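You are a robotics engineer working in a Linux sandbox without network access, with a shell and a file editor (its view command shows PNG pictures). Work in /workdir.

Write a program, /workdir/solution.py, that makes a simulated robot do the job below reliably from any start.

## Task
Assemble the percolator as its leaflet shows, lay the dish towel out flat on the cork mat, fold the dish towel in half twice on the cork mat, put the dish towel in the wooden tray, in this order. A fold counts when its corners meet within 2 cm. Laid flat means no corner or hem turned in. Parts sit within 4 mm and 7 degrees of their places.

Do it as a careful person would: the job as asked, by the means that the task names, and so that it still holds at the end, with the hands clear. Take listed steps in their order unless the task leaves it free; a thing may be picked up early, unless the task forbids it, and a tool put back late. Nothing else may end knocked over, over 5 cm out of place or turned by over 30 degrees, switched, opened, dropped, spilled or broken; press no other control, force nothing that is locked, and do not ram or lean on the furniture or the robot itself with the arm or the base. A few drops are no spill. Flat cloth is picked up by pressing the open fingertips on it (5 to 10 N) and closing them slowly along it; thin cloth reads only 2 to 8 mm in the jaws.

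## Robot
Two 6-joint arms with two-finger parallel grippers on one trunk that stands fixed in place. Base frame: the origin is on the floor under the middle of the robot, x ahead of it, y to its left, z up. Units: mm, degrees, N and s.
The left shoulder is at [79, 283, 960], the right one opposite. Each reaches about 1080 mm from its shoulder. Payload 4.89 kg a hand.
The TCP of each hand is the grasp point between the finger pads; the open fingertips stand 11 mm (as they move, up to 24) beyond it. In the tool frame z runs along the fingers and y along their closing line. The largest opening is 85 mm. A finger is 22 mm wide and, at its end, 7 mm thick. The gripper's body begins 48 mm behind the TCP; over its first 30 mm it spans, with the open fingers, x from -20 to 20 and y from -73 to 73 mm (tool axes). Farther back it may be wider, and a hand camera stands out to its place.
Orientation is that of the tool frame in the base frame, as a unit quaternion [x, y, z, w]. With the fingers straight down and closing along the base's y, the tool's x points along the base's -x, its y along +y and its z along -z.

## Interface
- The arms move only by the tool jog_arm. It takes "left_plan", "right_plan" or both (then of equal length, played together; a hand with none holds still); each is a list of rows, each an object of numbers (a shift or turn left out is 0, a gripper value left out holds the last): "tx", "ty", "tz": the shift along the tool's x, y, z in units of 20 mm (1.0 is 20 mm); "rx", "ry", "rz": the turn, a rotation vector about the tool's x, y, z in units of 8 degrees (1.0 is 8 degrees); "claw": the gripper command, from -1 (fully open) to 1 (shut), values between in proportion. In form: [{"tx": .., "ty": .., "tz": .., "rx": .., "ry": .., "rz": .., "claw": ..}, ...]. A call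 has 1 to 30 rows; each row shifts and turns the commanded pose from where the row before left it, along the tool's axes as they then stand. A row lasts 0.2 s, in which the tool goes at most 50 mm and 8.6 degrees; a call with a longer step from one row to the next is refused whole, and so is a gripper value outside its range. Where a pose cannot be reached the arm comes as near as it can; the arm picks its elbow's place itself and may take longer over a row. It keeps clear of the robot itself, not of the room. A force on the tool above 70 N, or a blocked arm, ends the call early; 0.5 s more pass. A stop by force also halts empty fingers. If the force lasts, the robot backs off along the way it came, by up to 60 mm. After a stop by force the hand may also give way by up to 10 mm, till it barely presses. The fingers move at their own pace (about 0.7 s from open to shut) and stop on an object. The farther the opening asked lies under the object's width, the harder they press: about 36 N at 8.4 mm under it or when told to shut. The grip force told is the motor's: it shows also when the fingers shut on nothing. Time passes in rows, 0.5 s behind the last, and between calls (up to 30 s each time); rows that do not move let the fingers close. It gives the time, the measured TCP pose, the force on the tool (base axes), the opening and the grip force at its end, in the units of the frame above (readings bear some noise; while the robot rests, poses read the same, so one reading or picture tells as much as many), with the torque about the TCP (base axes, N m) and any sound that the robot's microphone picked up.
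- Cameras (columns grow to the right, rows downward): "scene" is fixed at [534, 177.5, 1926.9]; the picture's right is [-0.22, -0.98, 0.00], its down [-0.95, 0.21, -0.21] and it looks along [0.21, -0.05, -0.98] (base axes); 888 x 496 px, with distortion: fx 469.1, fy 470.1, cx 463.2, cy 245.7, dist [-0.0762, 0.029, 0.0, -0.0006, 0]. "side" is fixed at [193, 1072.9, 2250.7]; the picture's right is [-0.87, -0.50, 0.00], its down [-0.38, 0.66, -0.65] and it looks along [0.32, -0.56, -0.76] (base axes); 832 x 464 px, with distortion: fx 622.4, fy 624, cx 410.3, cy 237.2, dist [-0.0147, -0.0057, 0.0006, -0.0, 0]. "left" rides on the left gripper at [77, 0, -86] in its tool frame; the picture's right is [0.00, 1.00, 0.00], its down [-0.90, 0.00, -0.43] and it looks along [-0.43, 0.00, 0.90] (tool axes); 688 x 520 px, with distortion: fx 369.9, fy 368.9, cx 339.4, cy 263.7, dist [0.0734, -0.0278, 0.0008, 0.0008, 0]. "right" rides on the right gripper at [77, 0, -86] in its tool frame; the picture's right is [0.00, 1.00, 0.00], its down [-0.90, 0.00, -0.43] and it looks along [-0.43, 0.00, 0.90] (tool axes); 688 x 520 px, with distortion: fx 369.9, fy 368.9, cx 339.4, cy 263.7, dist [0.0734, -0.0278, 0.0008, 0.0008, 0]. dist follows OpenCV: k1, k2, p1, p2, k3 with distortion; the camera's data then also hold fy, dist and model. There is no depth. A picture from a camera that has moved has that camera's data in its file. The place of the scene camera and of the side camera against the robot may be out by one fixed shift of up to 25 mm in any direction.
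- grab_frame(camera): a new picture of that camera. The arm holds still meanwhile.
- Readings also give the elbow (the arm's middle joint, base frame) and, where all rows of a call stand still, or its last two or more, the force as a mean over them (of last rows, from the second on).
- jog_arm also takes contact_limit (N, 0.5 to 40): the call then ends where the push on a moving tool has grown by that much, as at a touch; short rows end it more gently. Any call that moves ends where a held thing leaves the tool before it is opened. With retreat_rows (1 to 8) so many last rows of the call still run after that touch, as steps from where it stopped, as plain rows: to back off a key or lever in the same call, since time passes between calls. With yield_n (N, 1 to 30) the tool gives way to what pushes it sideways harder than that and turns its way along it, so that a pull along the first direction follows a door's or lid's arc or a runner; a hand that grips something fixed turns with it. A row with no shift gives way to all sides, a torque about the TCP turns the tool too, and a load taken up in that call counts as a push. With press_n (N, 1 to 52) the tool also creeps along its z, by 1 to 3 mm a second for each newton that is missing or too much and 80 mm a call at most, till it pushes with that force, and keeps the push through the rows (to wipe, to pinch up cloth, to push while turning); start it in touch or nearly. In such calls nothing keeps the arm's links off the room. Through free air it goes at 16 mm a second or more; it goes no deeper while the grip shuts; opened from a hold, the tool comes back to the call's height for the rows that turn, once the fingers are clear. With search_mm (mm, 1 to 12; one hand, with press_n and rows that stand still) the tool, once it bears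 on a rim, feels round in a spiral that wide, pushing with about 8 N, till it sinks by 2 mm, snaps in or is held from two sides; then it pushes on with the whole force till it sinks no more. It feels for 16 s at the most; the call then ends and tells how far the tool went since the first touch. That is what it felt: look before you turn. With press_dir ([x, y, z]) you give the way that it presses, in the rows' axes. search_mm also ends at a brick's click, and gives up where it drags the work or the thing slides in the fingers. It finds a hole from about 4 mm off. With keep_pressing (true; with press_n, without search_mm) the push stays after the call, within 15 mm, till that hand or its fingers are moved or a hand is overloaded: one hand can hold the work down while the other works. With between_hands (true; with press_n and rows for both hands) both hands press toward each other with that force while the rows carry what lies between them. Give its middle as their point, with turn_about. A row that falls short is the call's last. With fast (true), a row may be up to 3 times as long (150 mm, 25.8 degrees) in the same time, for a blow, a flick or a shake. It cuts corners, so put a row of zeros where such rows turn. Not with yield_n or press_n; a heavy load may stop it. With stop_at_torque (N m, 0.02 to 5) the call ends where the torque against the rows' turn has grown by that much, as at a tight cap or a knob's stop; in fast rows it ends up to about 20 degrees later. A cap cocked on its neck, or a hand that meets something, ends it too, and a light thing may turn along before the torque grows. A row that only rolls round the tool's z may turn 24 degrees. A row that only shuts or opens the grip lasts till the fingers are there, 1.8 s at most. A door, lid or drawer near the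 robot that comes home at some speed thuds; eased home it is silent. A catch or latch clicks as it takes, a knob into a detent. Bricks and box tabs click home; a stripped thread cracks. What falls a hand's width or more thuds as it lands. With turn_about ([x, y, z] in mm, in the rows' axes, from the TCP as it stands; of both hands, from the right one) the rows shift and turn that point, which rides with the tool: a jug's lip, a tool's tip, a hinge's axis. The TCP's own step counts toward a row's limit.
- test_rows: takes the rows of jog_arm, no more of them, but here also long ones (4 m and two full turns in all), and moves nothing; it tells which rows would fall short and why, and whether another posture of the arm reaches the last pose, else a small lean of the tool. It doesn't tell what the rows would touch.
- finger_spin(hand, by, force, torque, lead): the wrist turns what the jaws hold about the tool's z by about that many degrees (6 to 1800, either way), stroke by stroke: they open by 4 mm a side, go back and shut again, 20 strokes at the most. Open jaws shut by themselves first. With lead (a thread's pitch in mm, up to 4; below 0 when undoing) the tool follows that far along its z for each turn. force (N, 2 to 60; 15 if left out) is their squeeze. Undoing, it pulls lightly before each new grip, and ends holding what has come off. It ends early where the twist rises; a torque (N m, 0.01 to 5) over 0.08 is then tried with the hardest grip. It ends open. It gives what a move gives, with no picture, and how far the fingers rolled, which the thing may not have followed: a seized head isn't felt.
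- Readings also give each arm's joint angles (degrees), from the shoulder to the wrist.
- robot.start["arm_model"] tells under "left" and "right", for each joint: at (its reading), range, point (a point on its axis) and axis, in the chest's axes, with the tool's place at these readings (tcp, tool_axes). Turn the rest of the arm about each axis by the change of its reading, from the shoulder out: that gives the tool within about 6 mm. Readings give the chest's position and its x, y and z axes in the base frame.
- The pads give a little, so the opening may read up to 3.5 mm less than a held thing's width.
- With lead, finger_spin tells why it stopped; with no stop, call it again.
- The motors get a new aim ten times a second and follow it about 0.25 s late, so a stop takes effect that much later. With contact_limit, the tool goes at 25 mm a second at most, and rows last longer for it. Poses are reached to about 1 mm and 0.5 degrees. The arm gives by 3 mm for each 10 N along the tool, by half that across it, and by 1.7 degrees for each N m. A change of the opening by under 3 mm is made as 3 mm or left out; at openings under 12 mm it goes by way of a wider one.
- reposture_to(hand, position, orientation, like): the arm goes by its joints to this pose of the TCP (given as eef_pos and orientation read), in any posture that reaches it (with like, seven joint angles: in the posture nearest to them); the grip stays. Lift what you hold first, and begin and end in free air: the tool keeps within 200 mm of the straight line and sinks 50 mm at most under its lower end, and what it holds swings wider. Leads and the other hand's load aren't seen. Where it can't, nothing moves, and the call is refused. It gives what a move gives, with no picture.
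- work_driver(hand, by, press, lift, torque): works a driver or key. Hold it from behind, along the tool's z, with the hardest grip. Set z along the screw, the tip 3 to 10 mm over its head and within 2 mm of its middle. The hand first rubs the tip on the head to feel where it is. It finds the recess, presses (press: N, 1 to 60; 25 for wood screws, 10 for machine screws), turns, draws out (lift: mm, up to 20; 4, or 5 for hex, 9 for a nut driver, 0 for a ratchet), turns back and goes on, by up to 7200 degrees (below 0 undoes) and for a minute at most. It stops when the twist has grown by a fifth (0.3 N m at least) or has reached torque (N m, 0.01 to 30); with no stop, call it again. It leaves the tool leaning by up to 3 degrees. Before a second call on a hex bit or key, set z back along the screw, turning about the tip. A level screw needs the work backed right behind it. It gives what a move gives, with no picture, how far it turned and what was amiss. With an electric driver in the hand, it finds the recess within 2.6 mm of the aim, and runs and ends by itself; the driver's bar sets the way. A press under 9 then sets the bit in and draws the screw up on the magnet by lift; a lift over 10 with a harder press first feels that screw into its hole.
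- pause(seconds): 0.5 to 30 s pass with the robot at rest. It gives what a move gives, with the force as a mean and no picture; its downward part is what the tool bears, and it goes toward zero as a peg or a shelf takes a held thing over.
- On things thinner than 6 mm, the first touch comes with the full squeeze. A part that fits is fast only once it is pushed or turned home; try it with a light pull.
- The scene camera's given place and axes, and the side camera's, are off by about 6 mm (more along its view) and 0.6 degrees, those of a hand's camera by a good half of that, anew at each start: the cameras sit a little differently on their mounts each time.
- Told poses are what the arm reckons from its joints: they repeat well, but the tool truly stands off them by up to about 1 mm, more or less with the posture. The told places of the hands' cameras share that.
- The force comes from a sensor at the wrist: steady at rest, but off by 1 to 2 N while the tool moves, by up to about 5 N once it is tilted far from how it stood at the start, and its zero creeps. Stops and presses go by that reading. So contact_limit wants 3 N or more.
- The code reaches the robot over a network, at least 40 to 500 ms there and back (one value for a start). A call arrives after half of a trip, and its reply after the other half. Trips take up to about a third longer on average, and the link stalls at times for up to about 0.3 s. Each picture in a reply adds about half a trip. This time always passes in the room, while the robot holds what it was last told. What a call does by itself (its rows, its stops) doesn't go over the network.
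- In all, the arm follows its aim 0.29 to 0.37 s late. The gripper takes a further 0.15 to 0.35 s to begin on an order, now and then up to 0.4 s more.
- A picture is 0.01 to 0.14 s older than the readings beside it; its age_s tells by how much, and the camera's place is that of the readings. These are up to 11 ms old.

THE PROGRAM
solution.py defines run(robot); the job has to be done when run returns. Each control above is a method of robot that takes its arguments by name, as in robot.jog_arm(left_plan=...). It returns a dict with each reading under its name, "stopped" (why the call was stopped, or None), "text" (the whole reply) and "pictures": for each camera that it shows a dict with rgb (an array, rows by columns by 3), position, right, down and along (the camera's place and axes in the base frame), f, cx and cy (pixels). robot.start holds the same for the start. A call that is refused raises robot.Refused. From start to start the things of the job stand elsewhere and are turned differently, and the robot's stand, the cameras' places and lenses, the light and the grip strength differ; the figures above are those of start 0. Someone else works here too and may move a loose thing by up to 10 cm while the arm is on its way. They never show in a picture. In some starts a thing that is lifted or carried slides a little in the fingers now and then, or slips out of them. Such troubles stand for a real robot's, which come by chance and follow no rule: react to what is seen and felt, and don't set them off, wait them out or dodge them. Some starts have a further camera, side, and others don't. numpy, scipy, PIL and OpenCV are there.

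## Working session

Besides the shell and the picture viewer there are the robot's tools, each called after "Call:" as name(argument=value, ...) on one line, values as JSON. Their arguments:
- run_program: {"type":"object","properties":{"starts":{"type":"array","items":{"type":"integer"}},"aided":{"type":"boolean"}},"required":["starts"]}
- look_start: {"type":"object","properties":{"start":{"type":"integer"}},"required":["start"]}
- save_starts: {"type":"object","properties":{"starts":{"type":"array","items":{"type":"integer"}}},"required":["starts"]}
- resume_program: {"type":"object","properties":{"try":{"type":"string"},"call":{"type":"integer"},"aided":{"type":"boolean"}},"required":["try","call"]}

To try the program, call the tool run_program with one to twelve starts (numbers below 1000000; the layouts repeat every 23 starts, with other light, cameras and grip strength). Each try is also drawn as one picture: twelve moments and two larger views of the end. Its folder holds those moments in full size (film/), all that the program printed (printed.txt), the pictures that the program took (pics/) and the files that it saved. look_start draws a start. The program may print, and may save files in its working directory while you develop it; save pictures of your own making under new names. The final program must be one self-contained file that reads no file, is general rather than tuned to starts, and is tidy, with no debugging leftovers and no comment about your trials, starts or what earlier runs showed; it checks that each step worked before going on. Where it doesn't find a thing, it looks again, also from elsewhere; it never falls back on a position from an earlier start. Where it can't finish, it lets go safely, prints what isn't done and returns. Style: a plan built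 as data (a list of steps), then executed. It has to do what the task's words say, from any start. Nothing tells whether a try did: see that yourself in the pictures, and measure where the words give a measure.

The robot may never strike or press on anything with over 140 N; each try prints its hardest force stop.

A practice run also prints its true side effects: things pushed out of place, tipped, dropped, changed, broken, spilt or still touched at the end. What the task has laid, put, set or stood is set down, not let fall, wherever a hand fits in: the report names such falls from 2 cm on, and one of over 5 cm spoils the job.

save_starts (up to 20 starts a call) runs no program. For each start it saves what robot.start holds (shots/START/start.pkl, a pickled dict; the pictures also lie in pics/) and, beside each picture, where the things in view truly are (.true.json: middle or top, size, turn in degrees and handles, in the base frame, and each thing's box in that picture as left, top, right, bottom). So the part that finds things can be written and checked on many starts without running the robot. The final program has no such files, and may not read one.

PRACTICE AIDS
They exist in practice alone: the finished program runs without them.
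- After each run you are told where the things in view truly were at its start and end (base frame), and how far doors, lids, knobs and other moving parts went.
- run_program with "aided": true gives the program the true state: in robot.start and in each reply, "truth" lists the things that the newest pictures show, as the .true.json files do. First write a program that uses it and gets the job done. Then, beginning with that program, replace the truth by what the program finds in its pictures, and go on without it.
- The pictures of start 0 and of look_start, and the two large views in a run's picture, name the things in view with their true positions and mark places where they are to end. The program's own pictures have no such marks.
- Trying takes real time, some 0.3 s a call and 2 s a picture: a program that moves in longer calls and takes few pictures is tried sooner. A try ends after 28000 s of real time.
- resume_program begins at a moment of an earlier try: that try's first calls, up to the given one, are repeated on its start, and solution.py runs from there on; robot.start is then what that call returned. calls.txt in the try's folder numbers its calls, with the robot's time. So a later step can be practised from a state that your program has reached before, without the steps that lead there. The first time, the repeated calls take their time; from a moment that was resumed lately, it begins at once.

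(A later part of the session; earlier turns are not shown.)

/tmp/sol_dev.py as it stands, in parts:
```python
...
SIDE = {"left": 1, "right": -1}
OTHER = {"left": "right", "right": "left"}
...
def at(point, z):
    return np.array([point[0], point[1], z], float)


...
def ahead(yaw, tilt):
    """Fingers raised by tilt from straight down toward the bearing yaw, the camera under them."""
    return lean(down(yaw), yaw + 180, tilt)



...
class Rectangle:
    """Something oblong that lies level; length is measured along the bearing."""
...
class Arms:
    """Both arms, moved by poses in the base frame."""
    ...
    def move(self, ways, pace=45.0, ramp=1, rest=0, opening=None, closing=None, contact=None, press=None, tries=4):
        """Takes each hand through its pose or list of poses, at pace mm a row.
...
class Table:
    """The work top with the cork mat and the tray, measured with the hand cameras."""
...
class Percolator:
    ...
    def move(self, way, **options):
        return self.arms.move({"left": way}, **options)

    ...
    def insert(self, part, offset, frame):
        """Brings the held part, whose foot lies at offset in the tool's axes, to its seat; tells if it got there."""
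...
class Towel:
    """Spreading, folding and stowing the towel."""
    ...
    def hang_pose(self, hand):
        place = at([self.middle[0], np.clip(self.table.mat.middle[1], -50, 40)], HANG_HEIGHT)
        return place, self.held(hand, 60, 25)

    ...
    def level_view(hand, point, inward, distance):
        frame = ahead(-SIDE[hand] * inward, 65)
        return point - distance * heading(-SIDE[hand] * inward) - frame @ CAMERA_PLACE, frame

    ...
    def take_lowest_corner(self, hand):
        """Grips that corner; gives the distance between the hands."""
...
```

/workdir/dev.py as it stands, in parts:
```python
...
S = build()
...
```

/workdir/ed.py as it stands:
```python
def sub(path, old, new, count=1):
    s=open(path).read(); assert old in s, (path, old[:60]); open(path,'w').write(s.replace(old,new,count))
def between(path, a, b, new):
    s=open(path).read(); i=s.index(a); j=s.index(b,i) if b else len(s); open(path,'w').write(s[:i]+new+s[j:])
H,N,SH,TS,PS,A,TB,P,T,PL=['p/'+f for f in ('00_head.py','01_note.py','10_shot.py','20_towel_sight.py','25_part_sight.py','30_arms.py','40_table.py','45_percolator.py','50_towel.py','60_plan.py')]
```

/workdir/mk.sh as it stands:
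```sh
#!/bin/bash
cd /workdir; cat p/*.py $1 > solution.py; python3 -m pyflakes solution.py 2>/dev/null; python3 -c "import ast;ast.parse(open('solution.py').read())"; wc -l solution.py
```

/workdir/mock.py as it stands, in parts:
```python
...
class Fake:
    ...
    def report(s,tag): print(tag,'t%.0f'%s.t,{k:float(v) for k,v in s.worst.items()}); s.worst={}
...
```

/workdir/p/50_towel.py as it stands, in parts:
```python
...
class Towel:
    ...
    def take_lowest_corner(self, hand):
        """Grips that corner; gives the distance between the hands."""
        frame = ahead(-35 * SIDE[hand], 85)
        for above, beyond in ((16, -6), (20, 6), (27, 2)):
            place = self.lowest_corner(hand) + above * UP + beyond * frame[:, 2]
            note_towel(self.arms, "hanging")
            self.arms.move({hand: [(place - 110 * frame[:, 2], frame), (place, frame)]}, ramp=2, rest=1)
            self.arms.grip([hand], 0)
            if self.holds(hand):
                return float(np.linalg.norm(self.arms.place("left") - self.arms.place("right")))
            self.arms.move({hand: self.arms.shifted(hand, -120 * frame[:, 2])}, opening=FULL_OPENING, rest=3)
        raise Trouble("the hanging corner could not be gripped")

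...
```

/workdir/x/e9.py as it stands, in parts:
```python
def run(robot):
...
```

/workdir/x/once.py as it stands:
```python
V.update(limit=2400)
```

```bash
cd /workdir && for r in 043_start142 044_start143; do echo $r; grep -v "^ \. \(overview\|slide\|draw\|release\)" runs/$r/log.txt | cut -c1-190; done
```

```text
043_start142
STEP lay
TOWEL slid [[734,-311,761],[574,-140,728],[778,192,793],[633,-11,745]] 0.49 812.0 spread 506
 . scoop_up r514 t124  l[780,174,795] w1.5 r[572,-137,740] w51.7
TOWEL under [[734,-311,761],[574,-140,728],[778,192,793],[633,-11,745]] 0.49 812.0 spread 506
 . scoop_up r523 t126  l[780,173,795] w1.5 r[565,-137,769] w51.7
TOWEL scooped [[734,-311,761],[569,-140,742],[778,192,793],[633,-11,745]] 0.49 812.0 spread 506
 . scoop_up r533 t128  l[780,173,795] w1.5 r[565,-137,750] w14.3
TOWEL closing [[734,-311,761],[570,-140,742],[778,192,793],[633,-11,745]] 0.49 812.0 spread 506
 . grip r544 t129  l[780,173,795] w1.5 r[565,-137,750] w1.5
TOWEL held [[734,-311,761],[571,-140,748],[778,192,793],[633,-11,745]] 0.49 812.0 spread 506
TOWEL hung [[567,-247,787],[548,-247,1077],[551,144,1082],[566,24,861]] 0.14 1098.0 spread 490
TOWEL held [[628,-246,751],[901,-250,777],[897,145,781],[704,38,745]] 0.75 801.0 spread 476
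TOWEL laid [[628,-246,751],[901,-250,777],[897,145,781],[704,38,745]] 0.75 801.0 spread 476
TOWEL view [[629,-246,751],[924,-256,746],[940,126,782],[704,38,745]] 0.8 782.0 spread 486
  seen [784. -79.] b89 353x281 stray 28.7/32 area 0.80 blunt [6 3 4 6] True sides [295, 384, 255, 294, 486, 367]
  near hem (0.0, [(array([ 628.8, -242.8]), 98), (array([ 922.8, -253.8]), 98)])
EXC Traceback (most recent call last):
  File "solution.py", line 1742, in run
    towel.turn_over()
    ~~~~~~~~~~~~~~~^^
  File "solution.py", line 1409, in turn_over
    raise Trouble("the towel's near hem does not lie open")
<run_path>.Trouble: the towel's near hem does not lie open

044_start143
STEP lay
TOWEL slid [[862,-272,749],[575,-262,727],[571,147,738],[866,136,745]] 0.97 751.0 spread 510
 . scoop_up r1448 t285  l[572,134,741] w52.4 r[579,-250,743] w52.8
TOWEL under [[862,-272,749],[575,-262,727],[571,147,738],[866,136,745]] 0.97 751.0 spread 510
 . scoop_up r1453 t286  l[565,132,768] w52.4 r[572,-250,770] w52.8
TOWEL scooped [[862,-272,749],[569,-261,744],[571,147,740],[866,136,745]] 0.97 751.0 spread 510
 . scoop_up r1462 t288  l[565,133,750] w14.4 r[568,-250,754] w13.7
TOWEL closing [[862,-272,749],[575,-261,745],[573,147,742],[866,136,745]] 0.97 751.0 spread 509
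 . grip r1468 t290  l[565,133,750] w1.9 r[568,-250,754] w1.5
TOWEL held [[862,-272,749],[578,-261,750],[574,147,748],[866,135,745]] 0.97 751.0 spread 508
TOWEL hung [[558,-267,781],[551,-260,1074],[550,149,1076],[547,143,778]] 0.11 1077.0 spread 510
TOWEL held [[617,-267,745],[900,-259,772],[900,149,776],[619,148,745]] 0.98 777.0 spread 504
TOWEL laid [[617,-267,745],[900,-259,772],[900,149,776],[619,148,745]] 0.98 777.0 spread 504
TOWEL view [[617,-267,745],[911,-261,747],[915,150,747],[619,148,745]] 1.0 751.0 spread 513
  seen [763. -58.] b90 413x296 stray 4.0/4 area 1.01 blunt [2 1 3 1] True sides [294, 411, 296, 415, 513, 503]
TOWEL slid [[576,-266,731],[867,-259,747],[866,155,747],[571,147,732]] 0.99 750.0 spread 511
 . scoop_up r1602 t316  l[572,133,741] w52.1 r[579,-250,743] w51.7
TOWEL under [[576,-266,731],[867,-259,747],[866,155,747],[571,147,732]] 0.99 750.0 spread 511
 . scoop_up r1608 t318  l[566,132,768] w52.1 r[572,-250,770] w52.1
TOWEL scooped [[571,-265,742],[867,-259,747],[866,155,747],[568,146,742]] 0.99 750.0 spread 513
 . scoop_up r1617 t320  l[566,132,750] w14.4 r[568,-250,754] w13.7
TOWEL closing [[573,-265,745],[867,-259,747],[866,155,747],[570,146,743]] 0.99 750.0 spread 512
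 . grip r1627 t321  l[566,132,750] w1.9 r[568,-250,754] w1.9
TOWEL held [[575,-265,751],[867,-260,747],[866,155,747],[571,146,748]] 0.99 751.0 spread 511
TOWEL hung [[551,-263,1077],[549,-257,781],[537,158,782],[548,148,1079]] 0.12 1079.0 spread 514
TOWEL held [[902,-261,776],[621,-253,745],[628,164,745],[900,150,778]] 0.97 778.0 spread 507
TOWEL laid [[902,-261,776],[621,-253,745],[628,164,745],[900,150,778]] 0.97 778.0 spread 507
TOWEL view [[915,-261,748],[621,-253,745],[628,164,745],[925,150,745]] 0.99 751.0 spread 513
  seen [769. -50.] b88 415x297 stray 3.5/5 area 1.02 blunt [2 3 2 2] True sides [294, 417, 297, 411, 513, 505]
TOWEL slid [[869,-255,748],[578,-252,730],[574,165,734],[870,159,745]] 0.99 750.0 spread 513
 . scoop_up r1762 t347  l[573,147,741] w52.1 r[579,-239,743] w52.8
TOWEL under [[869,-255,748],[578,-252,730],[574,165,734],[870,159,745]] 0.99 750.0 spread 513
 . scoop_up r1765 t349  l[566,147,768] w52.1 r[573,-237,770] w52.8
TOWEL scooped [[869,-255,748],[575,-251,741],[572,165,740],[870,159,745]] 0.99 750.0 spread 514
 . scoop_up r1775 t351  l[566,147,750] w13.7 r[568,-238,754] w14.4
TOWEL closing [[869,-255,748],[576,-251,743],[572,164,741],[870,159,745]] 0.99 750.0 spread 514
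 . grip r1784 t353  l[566,147,750] w1.5 r[568,-238,754] w1.5
TOWEL held [[869,-255,748],[578,-251,749],[574,164,748],[870,159,745]] 0.99 750.0 spread 512
TOWEL hung [[566,-263,777],[552,-260,1073],[549,152,1076],[543,150,778]] 0.1 1076.0 spread 512
TOWEL held [[619,-266,745],[902,-261,774],[900,154,776],[618,151,745]] 0.98 776.0 spread 506
TOWEL laid [[619,-266,745],[902,-261,774],[900,154,776],[618,151,745]] 0.98 776.0 spread 506
TOWEL view [[619,-266,745],[915,-260,747],[915,153,747],[619,151,745]] 1.0 750.0 spread 513
  seen [765. -57.] b-90 414x297 stray 3.1/6 area 1.01 blunt [2 1 0 2] True sides [296, 413, 296, 417, 513, 506]
```

```bash
cd /workdir && sed -n 40,76p runs/042_start143/log.txt | cut -c1-170; python3 lg3.py 042
```

```text
 . lowest_corner r633 t85  l[776,-11,1499] w8.0 r[539,-177,1113] w85.1
 . lowest_corner r647 t88  l[776,-11,1500] w8.0 r[668,-166,1131] w85.1
 . lowest_corner r665 t90  l[776,-11,1500] w8.0 r[592,-60,1129] w85.1
  tip [ 684.2   -1.6 1095.3] miss 1.2 3
TOWEL hanging [[684,0,1095],[728,-5,1122],[813,-22,1464],[828,-42,1398]] 0.12 1528.0 spread 392
 . take_lowest_corner r685 t93  l[776,-11,1500] w8.0 r[680,-4,1112] w85.1
 . grip r722 t99  l[776,-11,1500] w8.0 r[680,-5,1112] w2.3
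  span 400
 . hand_over r768 t103  l[776,193,966] w8.0 r[776,-32,1190] w2.3
 . grip r783 t105  l[775,193,966] w84.7 r[776,-32,1190] w2.3
 . hang_up r819 t110  l[539,156,1114] w84.7 r[775,-11,1500] w2.3
TOWEL held [[793,-20,1492],[754,-32,1355],[794,2,1066],[734,-24,1121]] 0.11 1516.0 spread 427
 . lowest_corner r827 t112  l[537,155,1114] w84.7 r[775,-11,1500] w2.3
 . lowest_corner r845 t114  l[666,144,1100] w84.7 r[774,-11,1500] w2.3
 . lowest_corner r865 t117  l[592,36,1101] w84.7 r[774,-11,1500] w2.3
  tip [ 793.5    7.8 1066.8] miss 0.8 3
TOWEL hanging [[793,-20,1493],[753,-30,1355],[797,7,1066],[741,-27,1121]] 0.11 1516.0 spread 428
 . take_lowest_corner r883 t120  l[788,12,1083] w84.7 r[774,-12,1500] w2.3
 . grip r898 t122  l[788,12,1083] w0.0 r[774,-11,1500] w2.3
 . take_lowest_corner r912 t124  l[690,80,1092] w85.1 r[774,-11,1500] w2.3
 . lowest_corner r925 t126  l[537,155,1114] w85.1 r[774,-11,1500] w2.3
 . lowest_corner r941 t128  l[666,144,1101] w85.1 r[774,-11,1500] w2.3
 . lowest_corner r957 t131  l[591,37,1101] w85.1 r[774,-11,1500] w2.3
  tip [ 803.3    6.1 1066.6] miss 2.7 3
TOWEL hanging [[793,-20,1493],[753,-31,1355],[795,5,1066],[743,-27,1121]] 0.11 1516.0 spread 428
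 . take_lowest_corner r975 t133  l[808,3,1086] w85.1 r[774,-12,1500] w2.3
 . grip r991 t136  l[808,3,1086] w0.0 r[774,-11,1500] w2.3
 . take_lowest_corner r1003 t138  l[710,72,1096] w85.1 r[774,-11,1500] w2.3
 . lowest_corner r1015 t140  l[537,155,1114] w85.1 r[774,-11,1500] w2.3
 . lowest_corner r1028 t142  l[666,144,1100] w85.1 r[774,-11,1500] w2.3
 . lowest_corner r1044 t144  l[591,38,1101] w85.1 r[774,-12,1500] w2.3
  tip [ 796.5    9.1 1066.5] miss 1.7 3
TOWEL hanging [[793,-20,1493],[753,-30,1355],[798,9,1066],[741,-27,1121]] 0.11 1516.0 spread 428
 . take_lowest_corner r1060 t147  l[798,9,1093] w85.1 r[774,-12,1500] w2.3
 . grip r1085 t152  l[798,9,1093] w0.0 r[774,-11,1500] w2.3
 . take_lowest_corner r1093 t154  l[701,77,1104] w85.1 r[774,-12,1500] w2.3
TROUBLE the hanging corner could not be gripped
start138 
 #L a20 401x274/s19/b12 414x296/s3/b4 
 #F1 302x208/s2/b4(6) 
 #F2 307x209/s3/b7(9) 209x152/s2/b6(10) 
 #S 211x145/s2/b4(11) 208x147/s2/b3(11) END []
start139 
 #L a21 410x294/s5/b4 413x295/s2/b3 414x296/s2/b4 
 #F1 301x208/s1/b4(7) 
 #F2 307x209/s2/b6(10) 210x152/s2/b8(9) 
 #S 212x146/s2/b4(8) 206x140/s5/b4(9) END []
start140 
 #L a21 411x294/s5/b3 411x295/s4/b4 
 #F1 301x206/s2/b5(10) 
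 #F2 306x208/s9/b6(11) 209x152/s2/b5(10) 
 #S 212x145/s2/b3(9) 202x141/s2/b2(12) END []
start141 
 #L a13 407x294/s6/b5 414x296/s2/b3 408x295/s6/b4 413x296/s2/b3 
 #F1 300x207/s1/b5(7) 
 #F2 307x209/s4/b6(7) 213x152/s3/b12(19) 
 #S 215x148/s3/b10(19) 206x143/s3/b11(14) END []
start142 
 #L a20 a79 !'s near hem does not lie open 
 #L a79 399x282/s12/b3 412x297/s4/b3 411x296/s4/b11 413x296/s2/b5 
 #F1 300x208/s2/b4(25) 
 #F2 309x209/s3/b7(25) 210x152/s4/b8(31) 
 #S END ['pu
start143 
 #L a16 !hanging corner could not be grippe 
 #L a19 398x281/s16/b4 411x295/s4/b7 414x297/s4/b4 413x295/s3/b6 
 #F1 END ['fo
start144 
 #L a19 399x276/s21/b10 413x295/s3/b4 
 #F1 301x204/s2/b7(9) 
 #F2 306x205/s3/b6(8) 208x150/s2/b4(7) 
 #S 211x145/s2/b4(8) 204x145/s3/b4(8) END []
start145 
 #L a19 405x290/s10/b5 411x295/s4/b4 
 #F1 300x205/s5/b5(10) 
 #F2 309x207/s11/b12(9) 209x151/s3/b9(15) 
 #S 212x145/s3/b10(15) 193x140/s8/b10(13) END []
start146 
 #L a19 400x273/s18/b11 409x294/s4/b3 413x296/s3/b3 
 #F1 300x208/s2/b3(10) 
 #F2 305x208/s12/b7(10) 210x150/s2/b7(14) 
 #S 212x146/s3/b8(14) 198x143/s10/b4(14) END []
start147 
 #L a18 401x285/s13/b3 412x296/s3/b3 412x296/s3/b2 
 #F1 300x208/s2/b2(6) 
 #F2 307x208/s3/b7(7) 210x151/s2/b6(13) 
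 #S 213x146/s3/b7(12) 207x146/s3/b4(12) END []
start148 
 #L 238x99/s17/b27 409x294/s6/b4 414x297/s2/b3 415x297/s2/b3 
 #F1 302x208/s2/b4(6) 
 #F2 307x208/s2/b6(7) 210x151/s1/b7(9) 
 #S 212x147/s2/b6(10) 207x146/s2/b8(8) END []
start149 
 #L a19 411x295/s5/b5 415x296/s2/b3 415x297/s3/b2 
 #F1 304x209/s2/b5(12) 
 #F2 309x210/s5/b6(12) 210x151/s2/b5(13) 
 #S 212x147/s3/b6(13) 207x145/s2/b7(11) END []
```

```bash
cd /workdir && awk '$2>110 && $2<124' runs/042_start143/calls.txt; ls runs/042_start143/pics | grep png | sed -n 18,45p | tr '\n' ' '
```

```text
51 110.5 s jog_arm
52 111.9 s jog_arm
53 112.1 s grab_frame
54 114.0 s jog_arm
55 114.2 s grab_frame
56 116.8 s jog_arm
57 117.0 s grab_frame
58 119.5 s jog_arm
59 121.8 s jog_arm
60 123.8 s jog_arm
027_left.png 028_right.png 039_left.png 042_left.png 044_left.png 055_right.png 057_right.png 060_right.png 070_left.png 072_left.png 074_left.png 080_left.png 083_left.png 085_left.png 091_left.png 094_left.png 096_left.png 106_left.png 107_right.png 116_left.png 118_left.png 120_left.png 129_right.png 131_right.png 133_right.png 139_scene.png 143_left.png 158_left.png 
```

```bash
cd /workdir && python3 - <<'EOF'
import cv2,numpy as np
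ims=[cv2.imread(f'runs/042_start143/pics/{n}_left.png') for n in ('070','072','074')]
cv2.imwrite('v/m.png',cv2.resize(np.hstack(ims),None,fx=.8,fy=.8))
EOF
```

```text
(no output)
```

View /workdir/v/m.png

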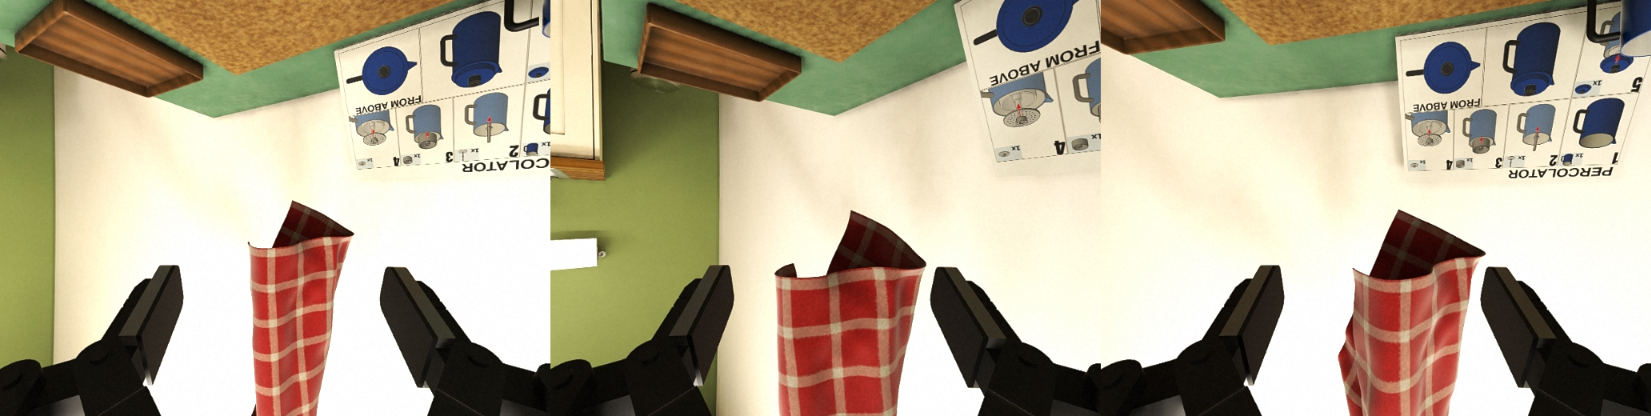

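```bash
cd /workdir && cat > /tmp/e2.py <<'EOF'
import sys; sys.path.insert(0,'/workdir')
from ed import *
sub(T,'''        frame = ahead(-35 * SIDE[hand], 85)
        for above, beyond in ((16, -6), (20, 6), (27, 2)):
            place =''','''        for inward, above, beyond in ((35, 16, -6), (65, 18, 4), (5, 22, 4)):
            frame = ahead(-inward * SIDE[hand], 85)
            place =''')
EOF
python3 /tmp/e2.py && echo "V.update(limit=4200)" > x/once.py && ./mk.sh x/once.py && cat > /tmp/k.py <<'EOF'
import sys; sys.path.insert(0,'/workdir')
from mock import *
S.note=lambda *a:None; S.note_seen=lambda *a:None
for my in (-110,90):
  for hand in S.SIDE:
    r=Fake(); A=S.Arms(r); A.look=lambda h:None; T=S.Table(A); T.mat=S.Rectangle(np.array([810.,my]),0,400,560); T.mat_z=744; T.front=588; W=S.Towel(A,T)
    A.move({S.OTHER[hand]:W.hang_pose(S.OTHER[hand]),hand:W.level_view(hand,S.at(W.middle,1050),35,300)}); r.report('-')
    for z,dx in ((1010,0),(1100,60),(1100,-60)):
        def low(hand):
            g=S.at(A.place(S.OTHER[hand])+(dx,0,0),z)
            for i,d in ((35,400),(55,300),(15,300)): A.move({hand:W.level_view(hand,g,i,d)},opening=85)
            return g
        W.lowest_corner=low; W.holds=lambda h:False
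        try: W.take_lowest_corner(hand)
        except S.Trouble as e: r.report(str(e)[:12])
EOF
python3 /tmp/k.py | grep -v "^-" | cut -c1-200
```

```text
1718 solution.py
the hanging  t30 {'lroll': 30.93, 'lstretch': 637.45, 'lbend': 233.96, 'l-sing': -0.45, '-gap': -459.0}
the hanging  t57 {'lroll': 30.95, 'lstretch': 698.48, 'lbend': 219.57, 'l-sing': -0.45, '-gap': -371.0}
the hanging  t83 {'lroll': 30.91, 'lstretch': 595.42, 'lbend': 225.69, 'l-sing': -0.45, '-gap': -380.0}
the hanging  t30 {'rroll': 44.68, 'rstretch': 600.43, 'rbend': 238.0, 'r-sing': -0.29, '-gap': -465.0}
the hanging  t56 {'rroll': 42.85, 'rstretch': 664.69, 'rbend': 226.13, 'r-sing': -0.3, '-gap': -370.0}
the hanging  t83 {'rroll': 47.19, 'rstretch': 547.01, 'rbend': 228.31, 'r-sing': -0.27, '-gap': -378.0}
the hanging  t30 {'lroll': 43.06, 'lstretch': 603.79, 'lbend': 237.68, 'l-sing': -0.31, '-gap': -465.0}
the hanging  t56 {'lroll': 41.48, 'lstretch': 667.75, 'lbend': 225.54, 'l-sing': -0.32, '-gap': -370.0}
the hanging  t83 {'lroll': 45.22, 'lstretch': 550.62, 'lbend': 228.14, 'l-sing': -0.29, '-gap': -379.0}
the hanging  t30 {'rroll': 32.07, 'rstretch': 633.3, 'rbend': 234.45, 'r-sing': -0.44, '-gap': -466.0}
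the hanging  t56 {'rroll': 31.97, 'rstretch': 694.67, 'rbend': 220.29, 'r-sing': -0.43, '-gap': -371.0}
the hanging  t83 {'rroll': 32.21, 'rstretch': 588.11, 'rbend': 226.04, 'r-sing': -0.44, '-gap': -380.0}
```

```bash
cd /workdir && sed -i 's/((35, 16, -6), (65, 18, 4), (5, 22, 4))/((35, 16, -6), (0, 18, 4), (58, 22, 4))/' p/50_towel.py && python3 /dev/stdin <<'EOF'
import subprocess; print(subprocess.run('./mk.sh x/once.py; python3 /tmp/k.py | grep -v "^-" | cut -c1-200 | head -6; date',shell=True,capture_output=True,text=True).stdout)
EOF
```

```text
1718 solution.py
the hanging  t30 {'lroll': 30.93, 'lstretch': 646.57, 'lbend': 233.96, 'l-sing': -0.59, '-gap': -459.0}
the hanging  t56 {'lroll': 30.95, 'lstretch': 696.16, 'lbend': 217.98, 'l-sing': -0.58, '-gap': -375.0}
the hanging  t83 {'lroll': 30.91, 'lstretch': 609.01, 'lbend': 225.69, 'l-sing': -0.59, '-gap': -383.0}
the hanging  t30 {'rroll': 44.68, 'rstretch': 582.92, 'rbend': 238.0, 'r-sing': -0.43, '-gap': -465.0}
the hanging  t56 {'rroll': 42.85, 'rstretch': 647.39, 'rbend': 220.75, 'r-sing': -0.44, '-gap': -374.0}
the hanging  t83 {'rroll': 47.19, 'rstretch': 537.78, 'rbend': 228.31, 'r-sing': -0.41, '-gap': -381.0}
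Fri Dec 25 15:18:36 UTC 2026
```

Call:
run_program(starts=[150,151,152,153,154,155,156,157,158,159,160,161], aided=true)

```text
start 150: the program ran to its end; ended at 655 s after 322 calls; force stops 0; side effects: none; picture: runs/045_start150/film.png
truly, at the start (base frame, mm): coffee pot middle [929.0, 339.0, 797.0], turned -35.0 degrees; pump stem middle [627.0, 490.0, 804.0], turned 150.0 degrees; coffee basket middle [677.0, 357.0, 758.0], turned 164.0 degrees; spreader plate middle [771.0, 349.0, 746.0], turned -56.0 degrees; coffee pot lid middle [807.0, 512.0, 759.0], turned -106.0 degrees; dish towel middle [825.0, -29.0, 770.0], its own corners [[702.0, 0.0, 746.0], [800.0, -46.0, 746.0], [954.0, -68.0, 747.0], [772.0, -41.0, 803.0]], 18% lying open; wooden tray top [790.0, -433.0, 746.0], turned -90.0 degrees
truly, at the end (base frame, mm): coffee pot middle [929.0, 339.0, 797.0], turned -35.0 degrees; pump stem middle [921.0, 345.0, 808.0], turned 180.0 degrees; coffee basket middle [921.0, 346.0, 834.0], turned 174.0 degrees; spreader plate middle [921.0, 346.0, 858.0], turned -50.0 degrees; coffee pot lid middle [918.0, 346.0, 868.0], turned -46.0 degrees; dish towel middle [790.0, -419.0, 753.0], its own corners [[685.0, -363.0, 755.0], [687.0, -364.0, 747.0], [687.0, -358.0, 749.0], [682.0, -362.0, 751.0]], 24% lying open; cork mat top [810.0, -10.0, 744.0], turned -90.0 degrees; wooden tray top [790.0, -433.0, 746.0], turned -90.0 degrees; wooden tray middle [790.0, -433.0, 757.0], turned -90.0 degrees
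The job is done.

start 151: the program ran to its end; ended at 462 s after 239 calls; force stops 0; side effects: none; picture: runs/045_start151/film.png
truly, at the start (base frame, mm): coffee pot middle [922.0, 369.0, 797.0], turned -37.0 degrees; pump stem middle [682.0, 469.0, 804.0], turned -139.0 degrees; coffee basket middle [657.0, 360.0, 758.0], turned -56.0 degrees; spreader plate middle [783.0, 362.0, 746.0], turned -99.0 degrees; coffee pot lid middle [814.0, 513.0, 759.0], turned 93.0 degrees; dish towel middle [805.0, 20.0, 765.0], its own corners [[667.0, 53.0, 749.0], [764.0, 37.0, 745.0], [933.0, 13.0, 747.0], [764.0, 4.0, 804.0]], 21% lying open; cork mat top [810.0, -10.0, 744.0], turned -90.0 degrees; wooden tray top [790.0, -433.0, 746.0], turned -90.0 degrees
truly, at the end (base frame, mm): coffee pot middle [922.0, 369.0, 797.0], turned -37.0 degrees; pump stem middle [913.0, 377.0, 808.0], turned -111.0 degrees; coffee basket middle [914.0, 377.0, 834.0], turned -60.0 degrees; spreader plate middle [914.0, 377.0, 858.0], turned -106.0 degrees; coffee pot lid middle [913.0, 377.0, 868.0], turned 153.0 degrees; dish towel middle [787.0, -430.0, 750.0], its own corners [[690.0, -362.0, 754.0], [684.0, -366.0, 747.0], [685.0, -359.0, 749.0], [686.0, -362.0, 752.0]], 26% lying open; cork mat top [810.0, -10.0, 744.0], turned -90.0 degrees; wooden tray top [790.0, -433.0, 746.0], turned -90.0 degrees; wooden tray middle [790.0, -433.0, 757.0], turned -90.0 degrees
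The job is done.

start 152: the program ran to its end; ended at 560 s after 232 calls; force stops 0; side effects: none; picture: runs/045_start152/film.png
truly, at the start (base frame, mm): coffee pot middle [891.0, 314.0, 797.0], turned -15.0 degrees; pump stem middle [723.0, 445.0, 804.0], turned -17.0 degrees; coffee basket middle [633.0, 307.0, 758.0], turned -15.0 degrees; spreader plate middle [730.0, 344.0, 746.0], turned 110.0 degrees; coffee pot lid middle [833.0, 438.0, 759.0], turned -87.0 degrees; dish towel middle [849.0, -154.0, 766.0], its own corners [[733.0, -100.0, 759.0], [814.0, -141.0, 745.0], [985.0, -183.0, 745.0], [802.0, -185.0, 797.0]], 17% lying open; cork mat top [810.0, -60.0, 744.0], turned -90.0 degrees; wooden tray top [790.0, -483.0, 746.0], turned -90.0 degrees
truly, at the end (base frame, mm): coffee pot middle [891.0, 314.0, 797.0], turned -15.0 degrees; pump stem middle [880.0, 317.0, 808.0], turned 19.0 degrees; coffee basket middle [880.0, 318.0, 834.0], turned -34.0 degrees; spreader plate middle [880.0, 317.0, 858.0], turned 116.0 degrees; coffee pot lid middle [881.0, 317.0, 868.0], turned -16.0 degrees; dish towel middle [788.0, -476.0, 750.0], its own corners [[692.0, -410.0, 761.0], [683.0, -415.0, 747.0], [685.0, -406.0, 750.0], [686.0, -410.0, 754.0]], 27% lying open; cork mat top [810.0, -60.0, 744.0], turned -90.0 degrees; wooden tray top [790.0, -483.0, 746.0], turned -90.0 degrees; wooden tray middle [790.0, -483.0, 757.0], turned -90.0 degrees
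The job is done.

start 153: the program ran to its end; ended at 511 s after 238 calls; force stops 0; side effects: none; picture: runs/045_start153/film.png
truly, at the start (base frame, mm): coffee pot middle [942.0, 317.0, 797.0], turned -10.0 degrees; pump stem middle [716.0, 504.0, 804.0], turned 6.0 degrees; coffee basket middle [696.0, 409.0, 758.0], turned -68.0 degrees; spreader plate middle [788.0, 336.0, 746.0], turned 70.0 degrees; coffee pot lid middle [850.0, 467.0, 759.0], turned -58.0 degrees; dish towel middle [824.0, -51.0, 769.0], its own corners [[687.0, -38.0, 747.0], [792.0, -63.0, 745.0], [955.0, -72.0, 745.0], [782.0, -22.0, 772.0]], 16% lying open; cork mat top [810.0, -10.0, 744.0], turned -90.0 degrees; wooden tray top [790.0, -433.0, 746.0], turned -90.0 degrees
truly, at the end (base frame, mm): coffee pot middle [942.0, 317.0, 797.0], turned -10.0 degrees; pump stem middle [932.0, 318.0, 808.0], turned 50.0 degrees; coffee basket middle [932.0, 319.0, 834.0], turned -13.0 degrees; spreader plate middle [932.0, 318.0, 858.0], turned 79.0 degrees; coffee pot lid middle [931.0, 319.0, 868.0], turned 6.0 degrees; dish towel middle [789.0, -423.0, 755.0], its own corners [[688.0, -360.0, 757.0], [688.0, -412.0, 748.0], [690.0, -356.0, 747.0], [687.0, -357.0, 753.0]], 24% lying open; cork mat top [810.0, -10.0, 744.0], turned -90.0 degrees; wooden tray top [790.0, -433.0, 746.0], turned -90.0 degrees; wooden tray middle [790.0, -433.0, 757.0], turned -90.0 degrees
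The job is done.

start 154: the program ran to its end; ended at 573 s after 255 calls; force stops 0; side effects: none; picture: runs/045_start154/film.png
truly, at the start (base frame, mm): coffee pot middle [918.0, 322.0, 797.0], turned 49.0 degrees; pump stem middle [707.0, 497.0, 804.0], turned 74.0 degrees; coffee basket middle [663.0, 364.0, 758.0], turned -157.0 degrees; spreader plate middle [784.0, 392.0, 746.0], turned 170.0 degrees; coffee pot lid middle [843.0, 506.0, 759.0], turned 86.0 degrees; dish towel middle [850.0, -49.0, 766.0], its own corners [[715.0, -16.0, 745.0], [800.0, -64.0, 745.0], [939.0, -98.0, 745.0], [803.0, -1.0, 758.0]], 20% lying open; cork mat top [810.0, -10.0, 744.0], turned -90.0 degrees; wooden tray top [790.0, -433.0, 746.0], turned -90.0 degrees; wooden tray middle [790.0, -433.0, 757.0], turned -90.0 degrees
truly, at the end (base frame, mm): coffee pot middle [918.0, 322.0, 797.0], turned 49.0 degrees; pump stem middle [912.0, 313.0, 808.0], turned 120.0 degrees; coffee basket middle [912.0, 313.0, 834.0], turned -154.0 degrees; spreader plate middle [913.0, 313.0, 858.0], turned -156.0 degrees; coffee pot lid middle [911.0, 314.0, 868.0], turned 170.0 degrees; dish towel middle [789.0, -426.0, 753.0], its own corners [[687.0, -366.0, 755.0], [691.0, -363.0, 747.0], [688.0, -359.0, 749.0], [686.0, -365.0, 751.0]], 25% lying open; cork mat top [810.0, -10.0, 744.0], turned -90.0 degrees; wooden tray top [790.0, -433.0, 746.0], turned -90.0 degrees; wooden tray middle [790.0, -433.0, 757.0], turned -90.0 degrees
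The job is done.

start 155: the program ran to its end; ended at 487 s after 256 calls; force stops 0; side effects: none; picture: runs/045_start155/film.png
truly, at the start (base frame, mm): coffee pot middle [940.0, 421.0, 797.0], turned -125.0 degrees; pump stem middle [795.0, 514.0, 804.0], turned 50.0 degrees; coffee basket middle [695.0, 452.0, 758.0], turned 86.0 degrees; spreader plate middle [785.0, 401.0, 746.0], turned -49.0 degrees; coffee pot lid middle [930.0, 598.0, 759.0], turned 143.0 degrees; dish towel middle [835.0, 95.0, 766.0], its own corners [[714.0, 175.0, 756.0], [790.0, 110.0, 745.0], [929.0, 15.0, 745.0], [866.0, 146.0, 755.0]], 19% lying open; cork mat top [810.0, 90.0, 744.0], turned -90.0 degrees; wooden tray top [790.0, -333.0, 746.0], turned -90.0 degrees
truly, at the end (base frame, mm): coffee pot middle [940.0, 421.0, 797.0], turned -125.0 degrees; pump stem middle [948.0, 430.0, 808.0], turned 87.0 degrees; coffee basket middle [947.0, 430.0, 834.0], turned 115.0 degrees; spreader plate middle [947.0, 430.0, 858.0], turned 1.0 degrees; coffee pot lid middle [946.0, 430.0, 868.0], turned 169.0 degrees; dish towel middle [786.0, -334.0, 750.0], its own corners [[691.0, -406.0, 753.0], [686.0, -402.0, 747.0], [687.0, -408.0, 750.0], [687.0, -404.0, 752.0]], 26% lying open; cork mat top [810.0, 90.0, 744.0], turned -90.0 degrees; wooden tray top [790.0, -333.0, 746.0], turned -90.0 degrees; wooden tray middle [790.0, -333.0, 757.0], turned -90.0 degrees
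The job is done.

start 156: the program ran to its end; ended at 502 s after 252 calls; force stops 0; side effects: none; picture: runs/045_start156/film.png
truly, at the start (base frame, mm): coffee pot middle [912.0, 325.0, 797.0], turned 146.0 degrees; pump stem middle [668.0, 346.0, 804.0], turned -88.0 degrees; coffee basket middle [670.0, 490.0, 758.0], turned 30.0 degrees; spreader plate middle [762.0, 361.0, 746.0], turned 87.0 degrees; coffee pot lid middle [814.0, 491.0, 759.0], turned -177.0 degrees; dish towel middle [777.0, -30.0, 769.0], its own corners [[662.0, 15.0, 745.0], [748.0, -22.0, 745.0], [883.0, -110.0, 745.0], [735.0, -7.0, 804.0]], 17% lying open; cork mat top [810.0, -10.0, 744.0], turned -90.0 degrees; wooden tray top [790.0, -433.0, 746.0], turned -90.0 degrees
truly, at the end (base frame, mm): coffee pot middle [912.0, 325.0, 797.0], turned 146.0 degrees; pump stem middle [921.0, 318.0, 808.0], turned -77.0 degrees; coffee basket middle [921.0, 318.0, 834.0], turned 69.0 degrees; spreader plate middle [921.0, 318.0, 858.0], turned 116.0 degrees; coffee pot lid middle [921.0, 319.0, 868.0], turned -117.0 degrees; dish towel middle [790.0, -424.0, 750.0], its own corners [[688.0, -367.0, 754.0], [685.0, -363.0, 747.0], [683.0, -360.0, 749.0], [685.0, -364.0, 753.0]], 26% lying open; cork mat top [810.0, -10.0, 744.0], turned -90.0 degrees; wooden tray top [790.0, -433.0, 746.0], turned -90.0 degrees; wooden tray middle [790.0, -433.0, 757.0], turned -90.0 degrees
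The job is done.

start 157: the program ran to its end; ended at 483 s after 238 calls; force stops 0; side effects: none; picture: runs/045_start157/film.png
truly, at the start (base frame, mm): coffee pot middle [858.0, 249.0, 797.0], turned 108.0 degrees; pump stem middle [668.0, 326.0, 804.0], turned 173.0 degrees; coffee basket middle [675.0, 232.0, 758.0], turned -76.0 degrees; spreader plate middle [774.0, 409.0, 746.0], turned -66.0 degrees; coffee pot lid middle [889.0, 416.0, 759.0], turned -15.0 degrees; dish towel middle [772.0, -157.0, 765.0], its own corners [[637.0, -138.0, 745.0], [733.0, -147.0, 745.0], [889.0, -113.0, 751.0], [722.0, -259.0, 745.0]], 24% lying open; cork mat top [810.0, -110.0, 744.0], turned -90.0 degrees; wooden tray top [790.0, -533.0, 746.0], turned -90.0 degrees
truly, at the end (base frame, mm): coffee pot middle [858.0, 249.0, 797.0], turned 108.0 degrees; pump stem middle [861.0, 238.0, 808.0], turned -167.0 degrees; coffee basket middle [861.0, 238.0, 834.0], turned -81.0 degrees; spreader plate middle [861.0, 238.0, 858.0], turned -7.0 degrees; coffee pot lid middle [861.0, 239.0, 868.0], turned 81.0 degrees; dish towel middle [791.0, -526.0, 750.0], its own corners [[688.0, -465.0, 753.0], [688.0, -463.0, 747.0], [686.0, -458.0, 749.0], [687.0, -463.0, 752.0]], 26% lying open; cork mat top [810.0, -110.0, 744.0], turned -90.0 degrees; wooden tray top [790.0, -533.0, 746.0], turned -90.0 degrees; wooden tray middle [790.0, -533.0, 757.0], turned -90.0 degrees
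The job is done.

start 158: the program ran to its end; ended at 466 s after 237 calls; force stops 0; side effects: none; picture: runs/045_start158/film.png
truly, at the start (base frame, mm): coffee pot middle [921.0, 246.0, 797.0], turned 171.0 degrees; pump stem middle [646.0, 258.0, 804.0], turned 145.0 degrees; coffee basket middle [693.0, 419.0, 758.0], turned 180.0 degrees; spreader plate middle [791.0, 263.0, 746.0], turned -178.0 degrees; coffee pot lid middle [823.0, 399.0, 759.0], turned -81.0 degrees; dish towel middle [843.0, -179.0, 764.0], its own corners [[759.0, -91.0, 766.0], [816.0, -155.0, 745.0], [962.0, -236.0, 747.0], [794.0, -278.0, 745.0]], 21% lying open; cork mat top [810.0, -110.0, 744.0], turned -90.0 degrees; wooden tray top [790.0, -533.0, 746.0], turned -90.0 degrees
truly, at the end (base frame, mm): coffee pot middle [921.0, 246.0, 797.0], turned 171.0 degrees; pump stem middle [933.0, 245.0, 808.0], turned 144.0 degrees; coffee basket middle [933.0, 245.0, 834.0], turned -147.0 degrees; spreader plate middle [932.0, 245.0, 858.0], turned -174.0 degrees; coffee pot lid middle [932.0, 244.0, 868.0], turned -28.0 degrees; dish towel middle [789.0, -523.0, 751.0], its own corners [[685.0, -466.0, 753.0], [684.0, -464.0, 747.0], [683.0, -459.0, 749.0], [682.0, -465.0, 751.0]], 25% lying open; cork mat top [810.0, -110.0, 744.0], turned -90.0 degrees; wooden tray top [790.0, -533.0, 746.0], turned -90.0 degrees; wooden tray middle [790.0, -533.0, 757.0], turned -90.0 degrees
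The job is done.

start 159: the program ran to its end; ended at 471 s after 236 calls; force stops 0; side effects: none; picture: runs/045_start159/film.png
truly, at the start (base frame, mm): coffee pot middle [900.0, 367.0, 797.0], turned -7.0 degrees; pump stem middle [645.0, 519.0, 804.0], turned 16.0 degrees; coffee basket middle [656.0, 401.0, 758.0], turned -11.0 degrees; spreader plate middle [750.0, 370.0, 746.0], turned -10.0 degrees; coffee pot lid middle [844.0, 504.0, 759.0], turned 137.0 degrees; dish towel middle [775.0, -63.0, 765.0], its own corners [[663.0, -15.0, 755.0], [759.0, -58.0, 745.0], [890.0, -71.0, 745.0], [696.0, -136.0, 752.0]], 23% lying open; cork mat top [810.0, -10.0, 744.0], turned -90.0 degrees; wooden tray top [790.0, -433.0, 746.0], turned -90.0 degrees
truly, at the end (base frame, mm): coffee pot middle [900.0, 367.0, 797.0], turned -7.0 degrees; pump stem middle [888.0, 368.0, 808.0], turned 55.0 degrees; coffee basket middle [888.0, 368.0, 834.0], turned -11.0 degrees; spreader plate middle [888.0, 368.0, 858.0], turned -5.0 degrees; coffee pot lid middle [888.0, 368.0, 868.0], turned -145.0 degrees; dish towel middle [786.0, -429.0, 750.0], its own corners [[688.0, -363.0, 754.0], [684.0, -364.0, 747.0], [686.0, -356.0, 747.0], [686.0, -361.0, 752.0]], 25% lying open; cork mat top [810.0, -10.0, 744.0], turned -90.0 degrees; wooden tray top [790.0, -433.0, 746.0], turned -90.0 degrees; wooden tray middle [790.0, -433.0, 757.0], turned -90.0 degrees
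The job is done.

start 160: the program ran to its end; ended at 598 s after 285 calls; force stops 0; side effects: none; picture: runs/045_start160/film.png
truly, at the start (base frame, mm): coffee pot middle [882.0, 229.0, 797.0], turned 106.0 degrees; pump stem middle [617.0, 334.0, 804.0], turned -80.0 degrees; coffee basket middle [652.0, 215.0, 758.0], turned -70.0 degrees; spreader plate middle [748.0, 235.0, 746.0], turned -85.0 degrees; coffee pot lid middle [742.0, 381.0, 759.0], turned -107.0 degrees; dish towel middle [827.0, -103.0, 766.0], its own corners [[710.0, -32.0, 745.0], [797.0, -85.0, 745.0], [928.0, -149.0, 753.0], [749.0, -133.0, 745.0]], 21% lying open; cork mat top [810.0, -110.0, 744.0], turned -90.0 degrees; wooden tray top [790.0, -533.0, 746.0], turned -90.0 degrees
truly, at the end (base frame, mm): coffee pot middle [882.0, 229.0, 797.0], turned 106.0 degrees; pump stem middle [884.0, 218.0, 808.0], turned -62.0 degrees; coffee basket middle [884.0, 218.0, 834.0], turned -75.0 degrees; spreader plate middle [884.0, 218.0, 858.0], turned -83.0 degrees; coffee pot lid middle [885.0, 218.0, 868.0], turned -63.0 degrees; dish towel middle [794.0, -524.0, 751.0], its own corners [[691.0, -457.0, 749.0], [689.0, -462.0, 750.0], [696.0, -465.0, 763.0], [693.0, -461.0, 747.0]], 26% lying open; cork mat top [810.0, -110.0, 744.0], turned -90.0 degrees; wooden tray top [790.0, -533.0, 746.0], turned -90.0 degrees; wooden tray middle [790.0, -533.0, 757.0], turned -90.0 degrees
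The job is done.

start 161: the program ran to its end; ended at 565 s after 237 calls; force stops 0; side effects: none; picture: runs/045_start161/film.png
truly, at the start (base frame, mm): coffee pot middle [943.0, 353.0, 797.0], turned -134.0 degrees; pump stem middle [707.0, 452.0, 804.0], turned -167.0 degrees; coffee basket middle [647.0, 350.0, 758.0], turned 124.0 degrees; spreader plate middle [749.0, 311.0, 746.0], turned 102.0 degrees; coffee pot lid middle [830.0, 506.0, 759.0], turned 168.0 degrees; dish towel middle [829.0, 22.0, 765.0], its own corners [[726.0, 111.0, 750.0], [790.0, 33.0, 745.0], [949.0, -56.0, 747.0], [806.0, -34.0, 760.0]], 20% lying open; cork mat top [810.0, -10.0, 744.0], turned -90.0 degrees; wooden tray top [790.0, -433.0, 746.0], turned -90.0 degrees
truly, at the end (base frame, mm): coffee pot middle [943.0, 353.0, 797.0], turned -134.0 degrees; pump stem middle [952.0, 363.0, 808.0], turned -142.0 degrees; coffee basket middle [952.0, 363.0, 834.0], turned 144.0 degrees; spreader plate middle [952.0, 363.0, 858.0], turned 94.0 degrees; coffee pot lid middle [952.0, 361.0, 868.0], turned -138.0 degrees; dish towel middle [787.0, -428.0, 750.0], its own corners [[689.0, -360.0, 755.0], [684.0, -364.0, 747.0], [685.0, -357.0, 748.0], [687.0, -360.0, 752.0]], 26% lying open; cork mat top [810.0, -10.0, 744.0], turned -90.0 degrees; wooden tray top [790.0, -433.0, 746.0], turned -90.0 degrees; wooden tray middle [790.0, -433.0, 757.0], turned -90.0 degrees
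The job is done.
```

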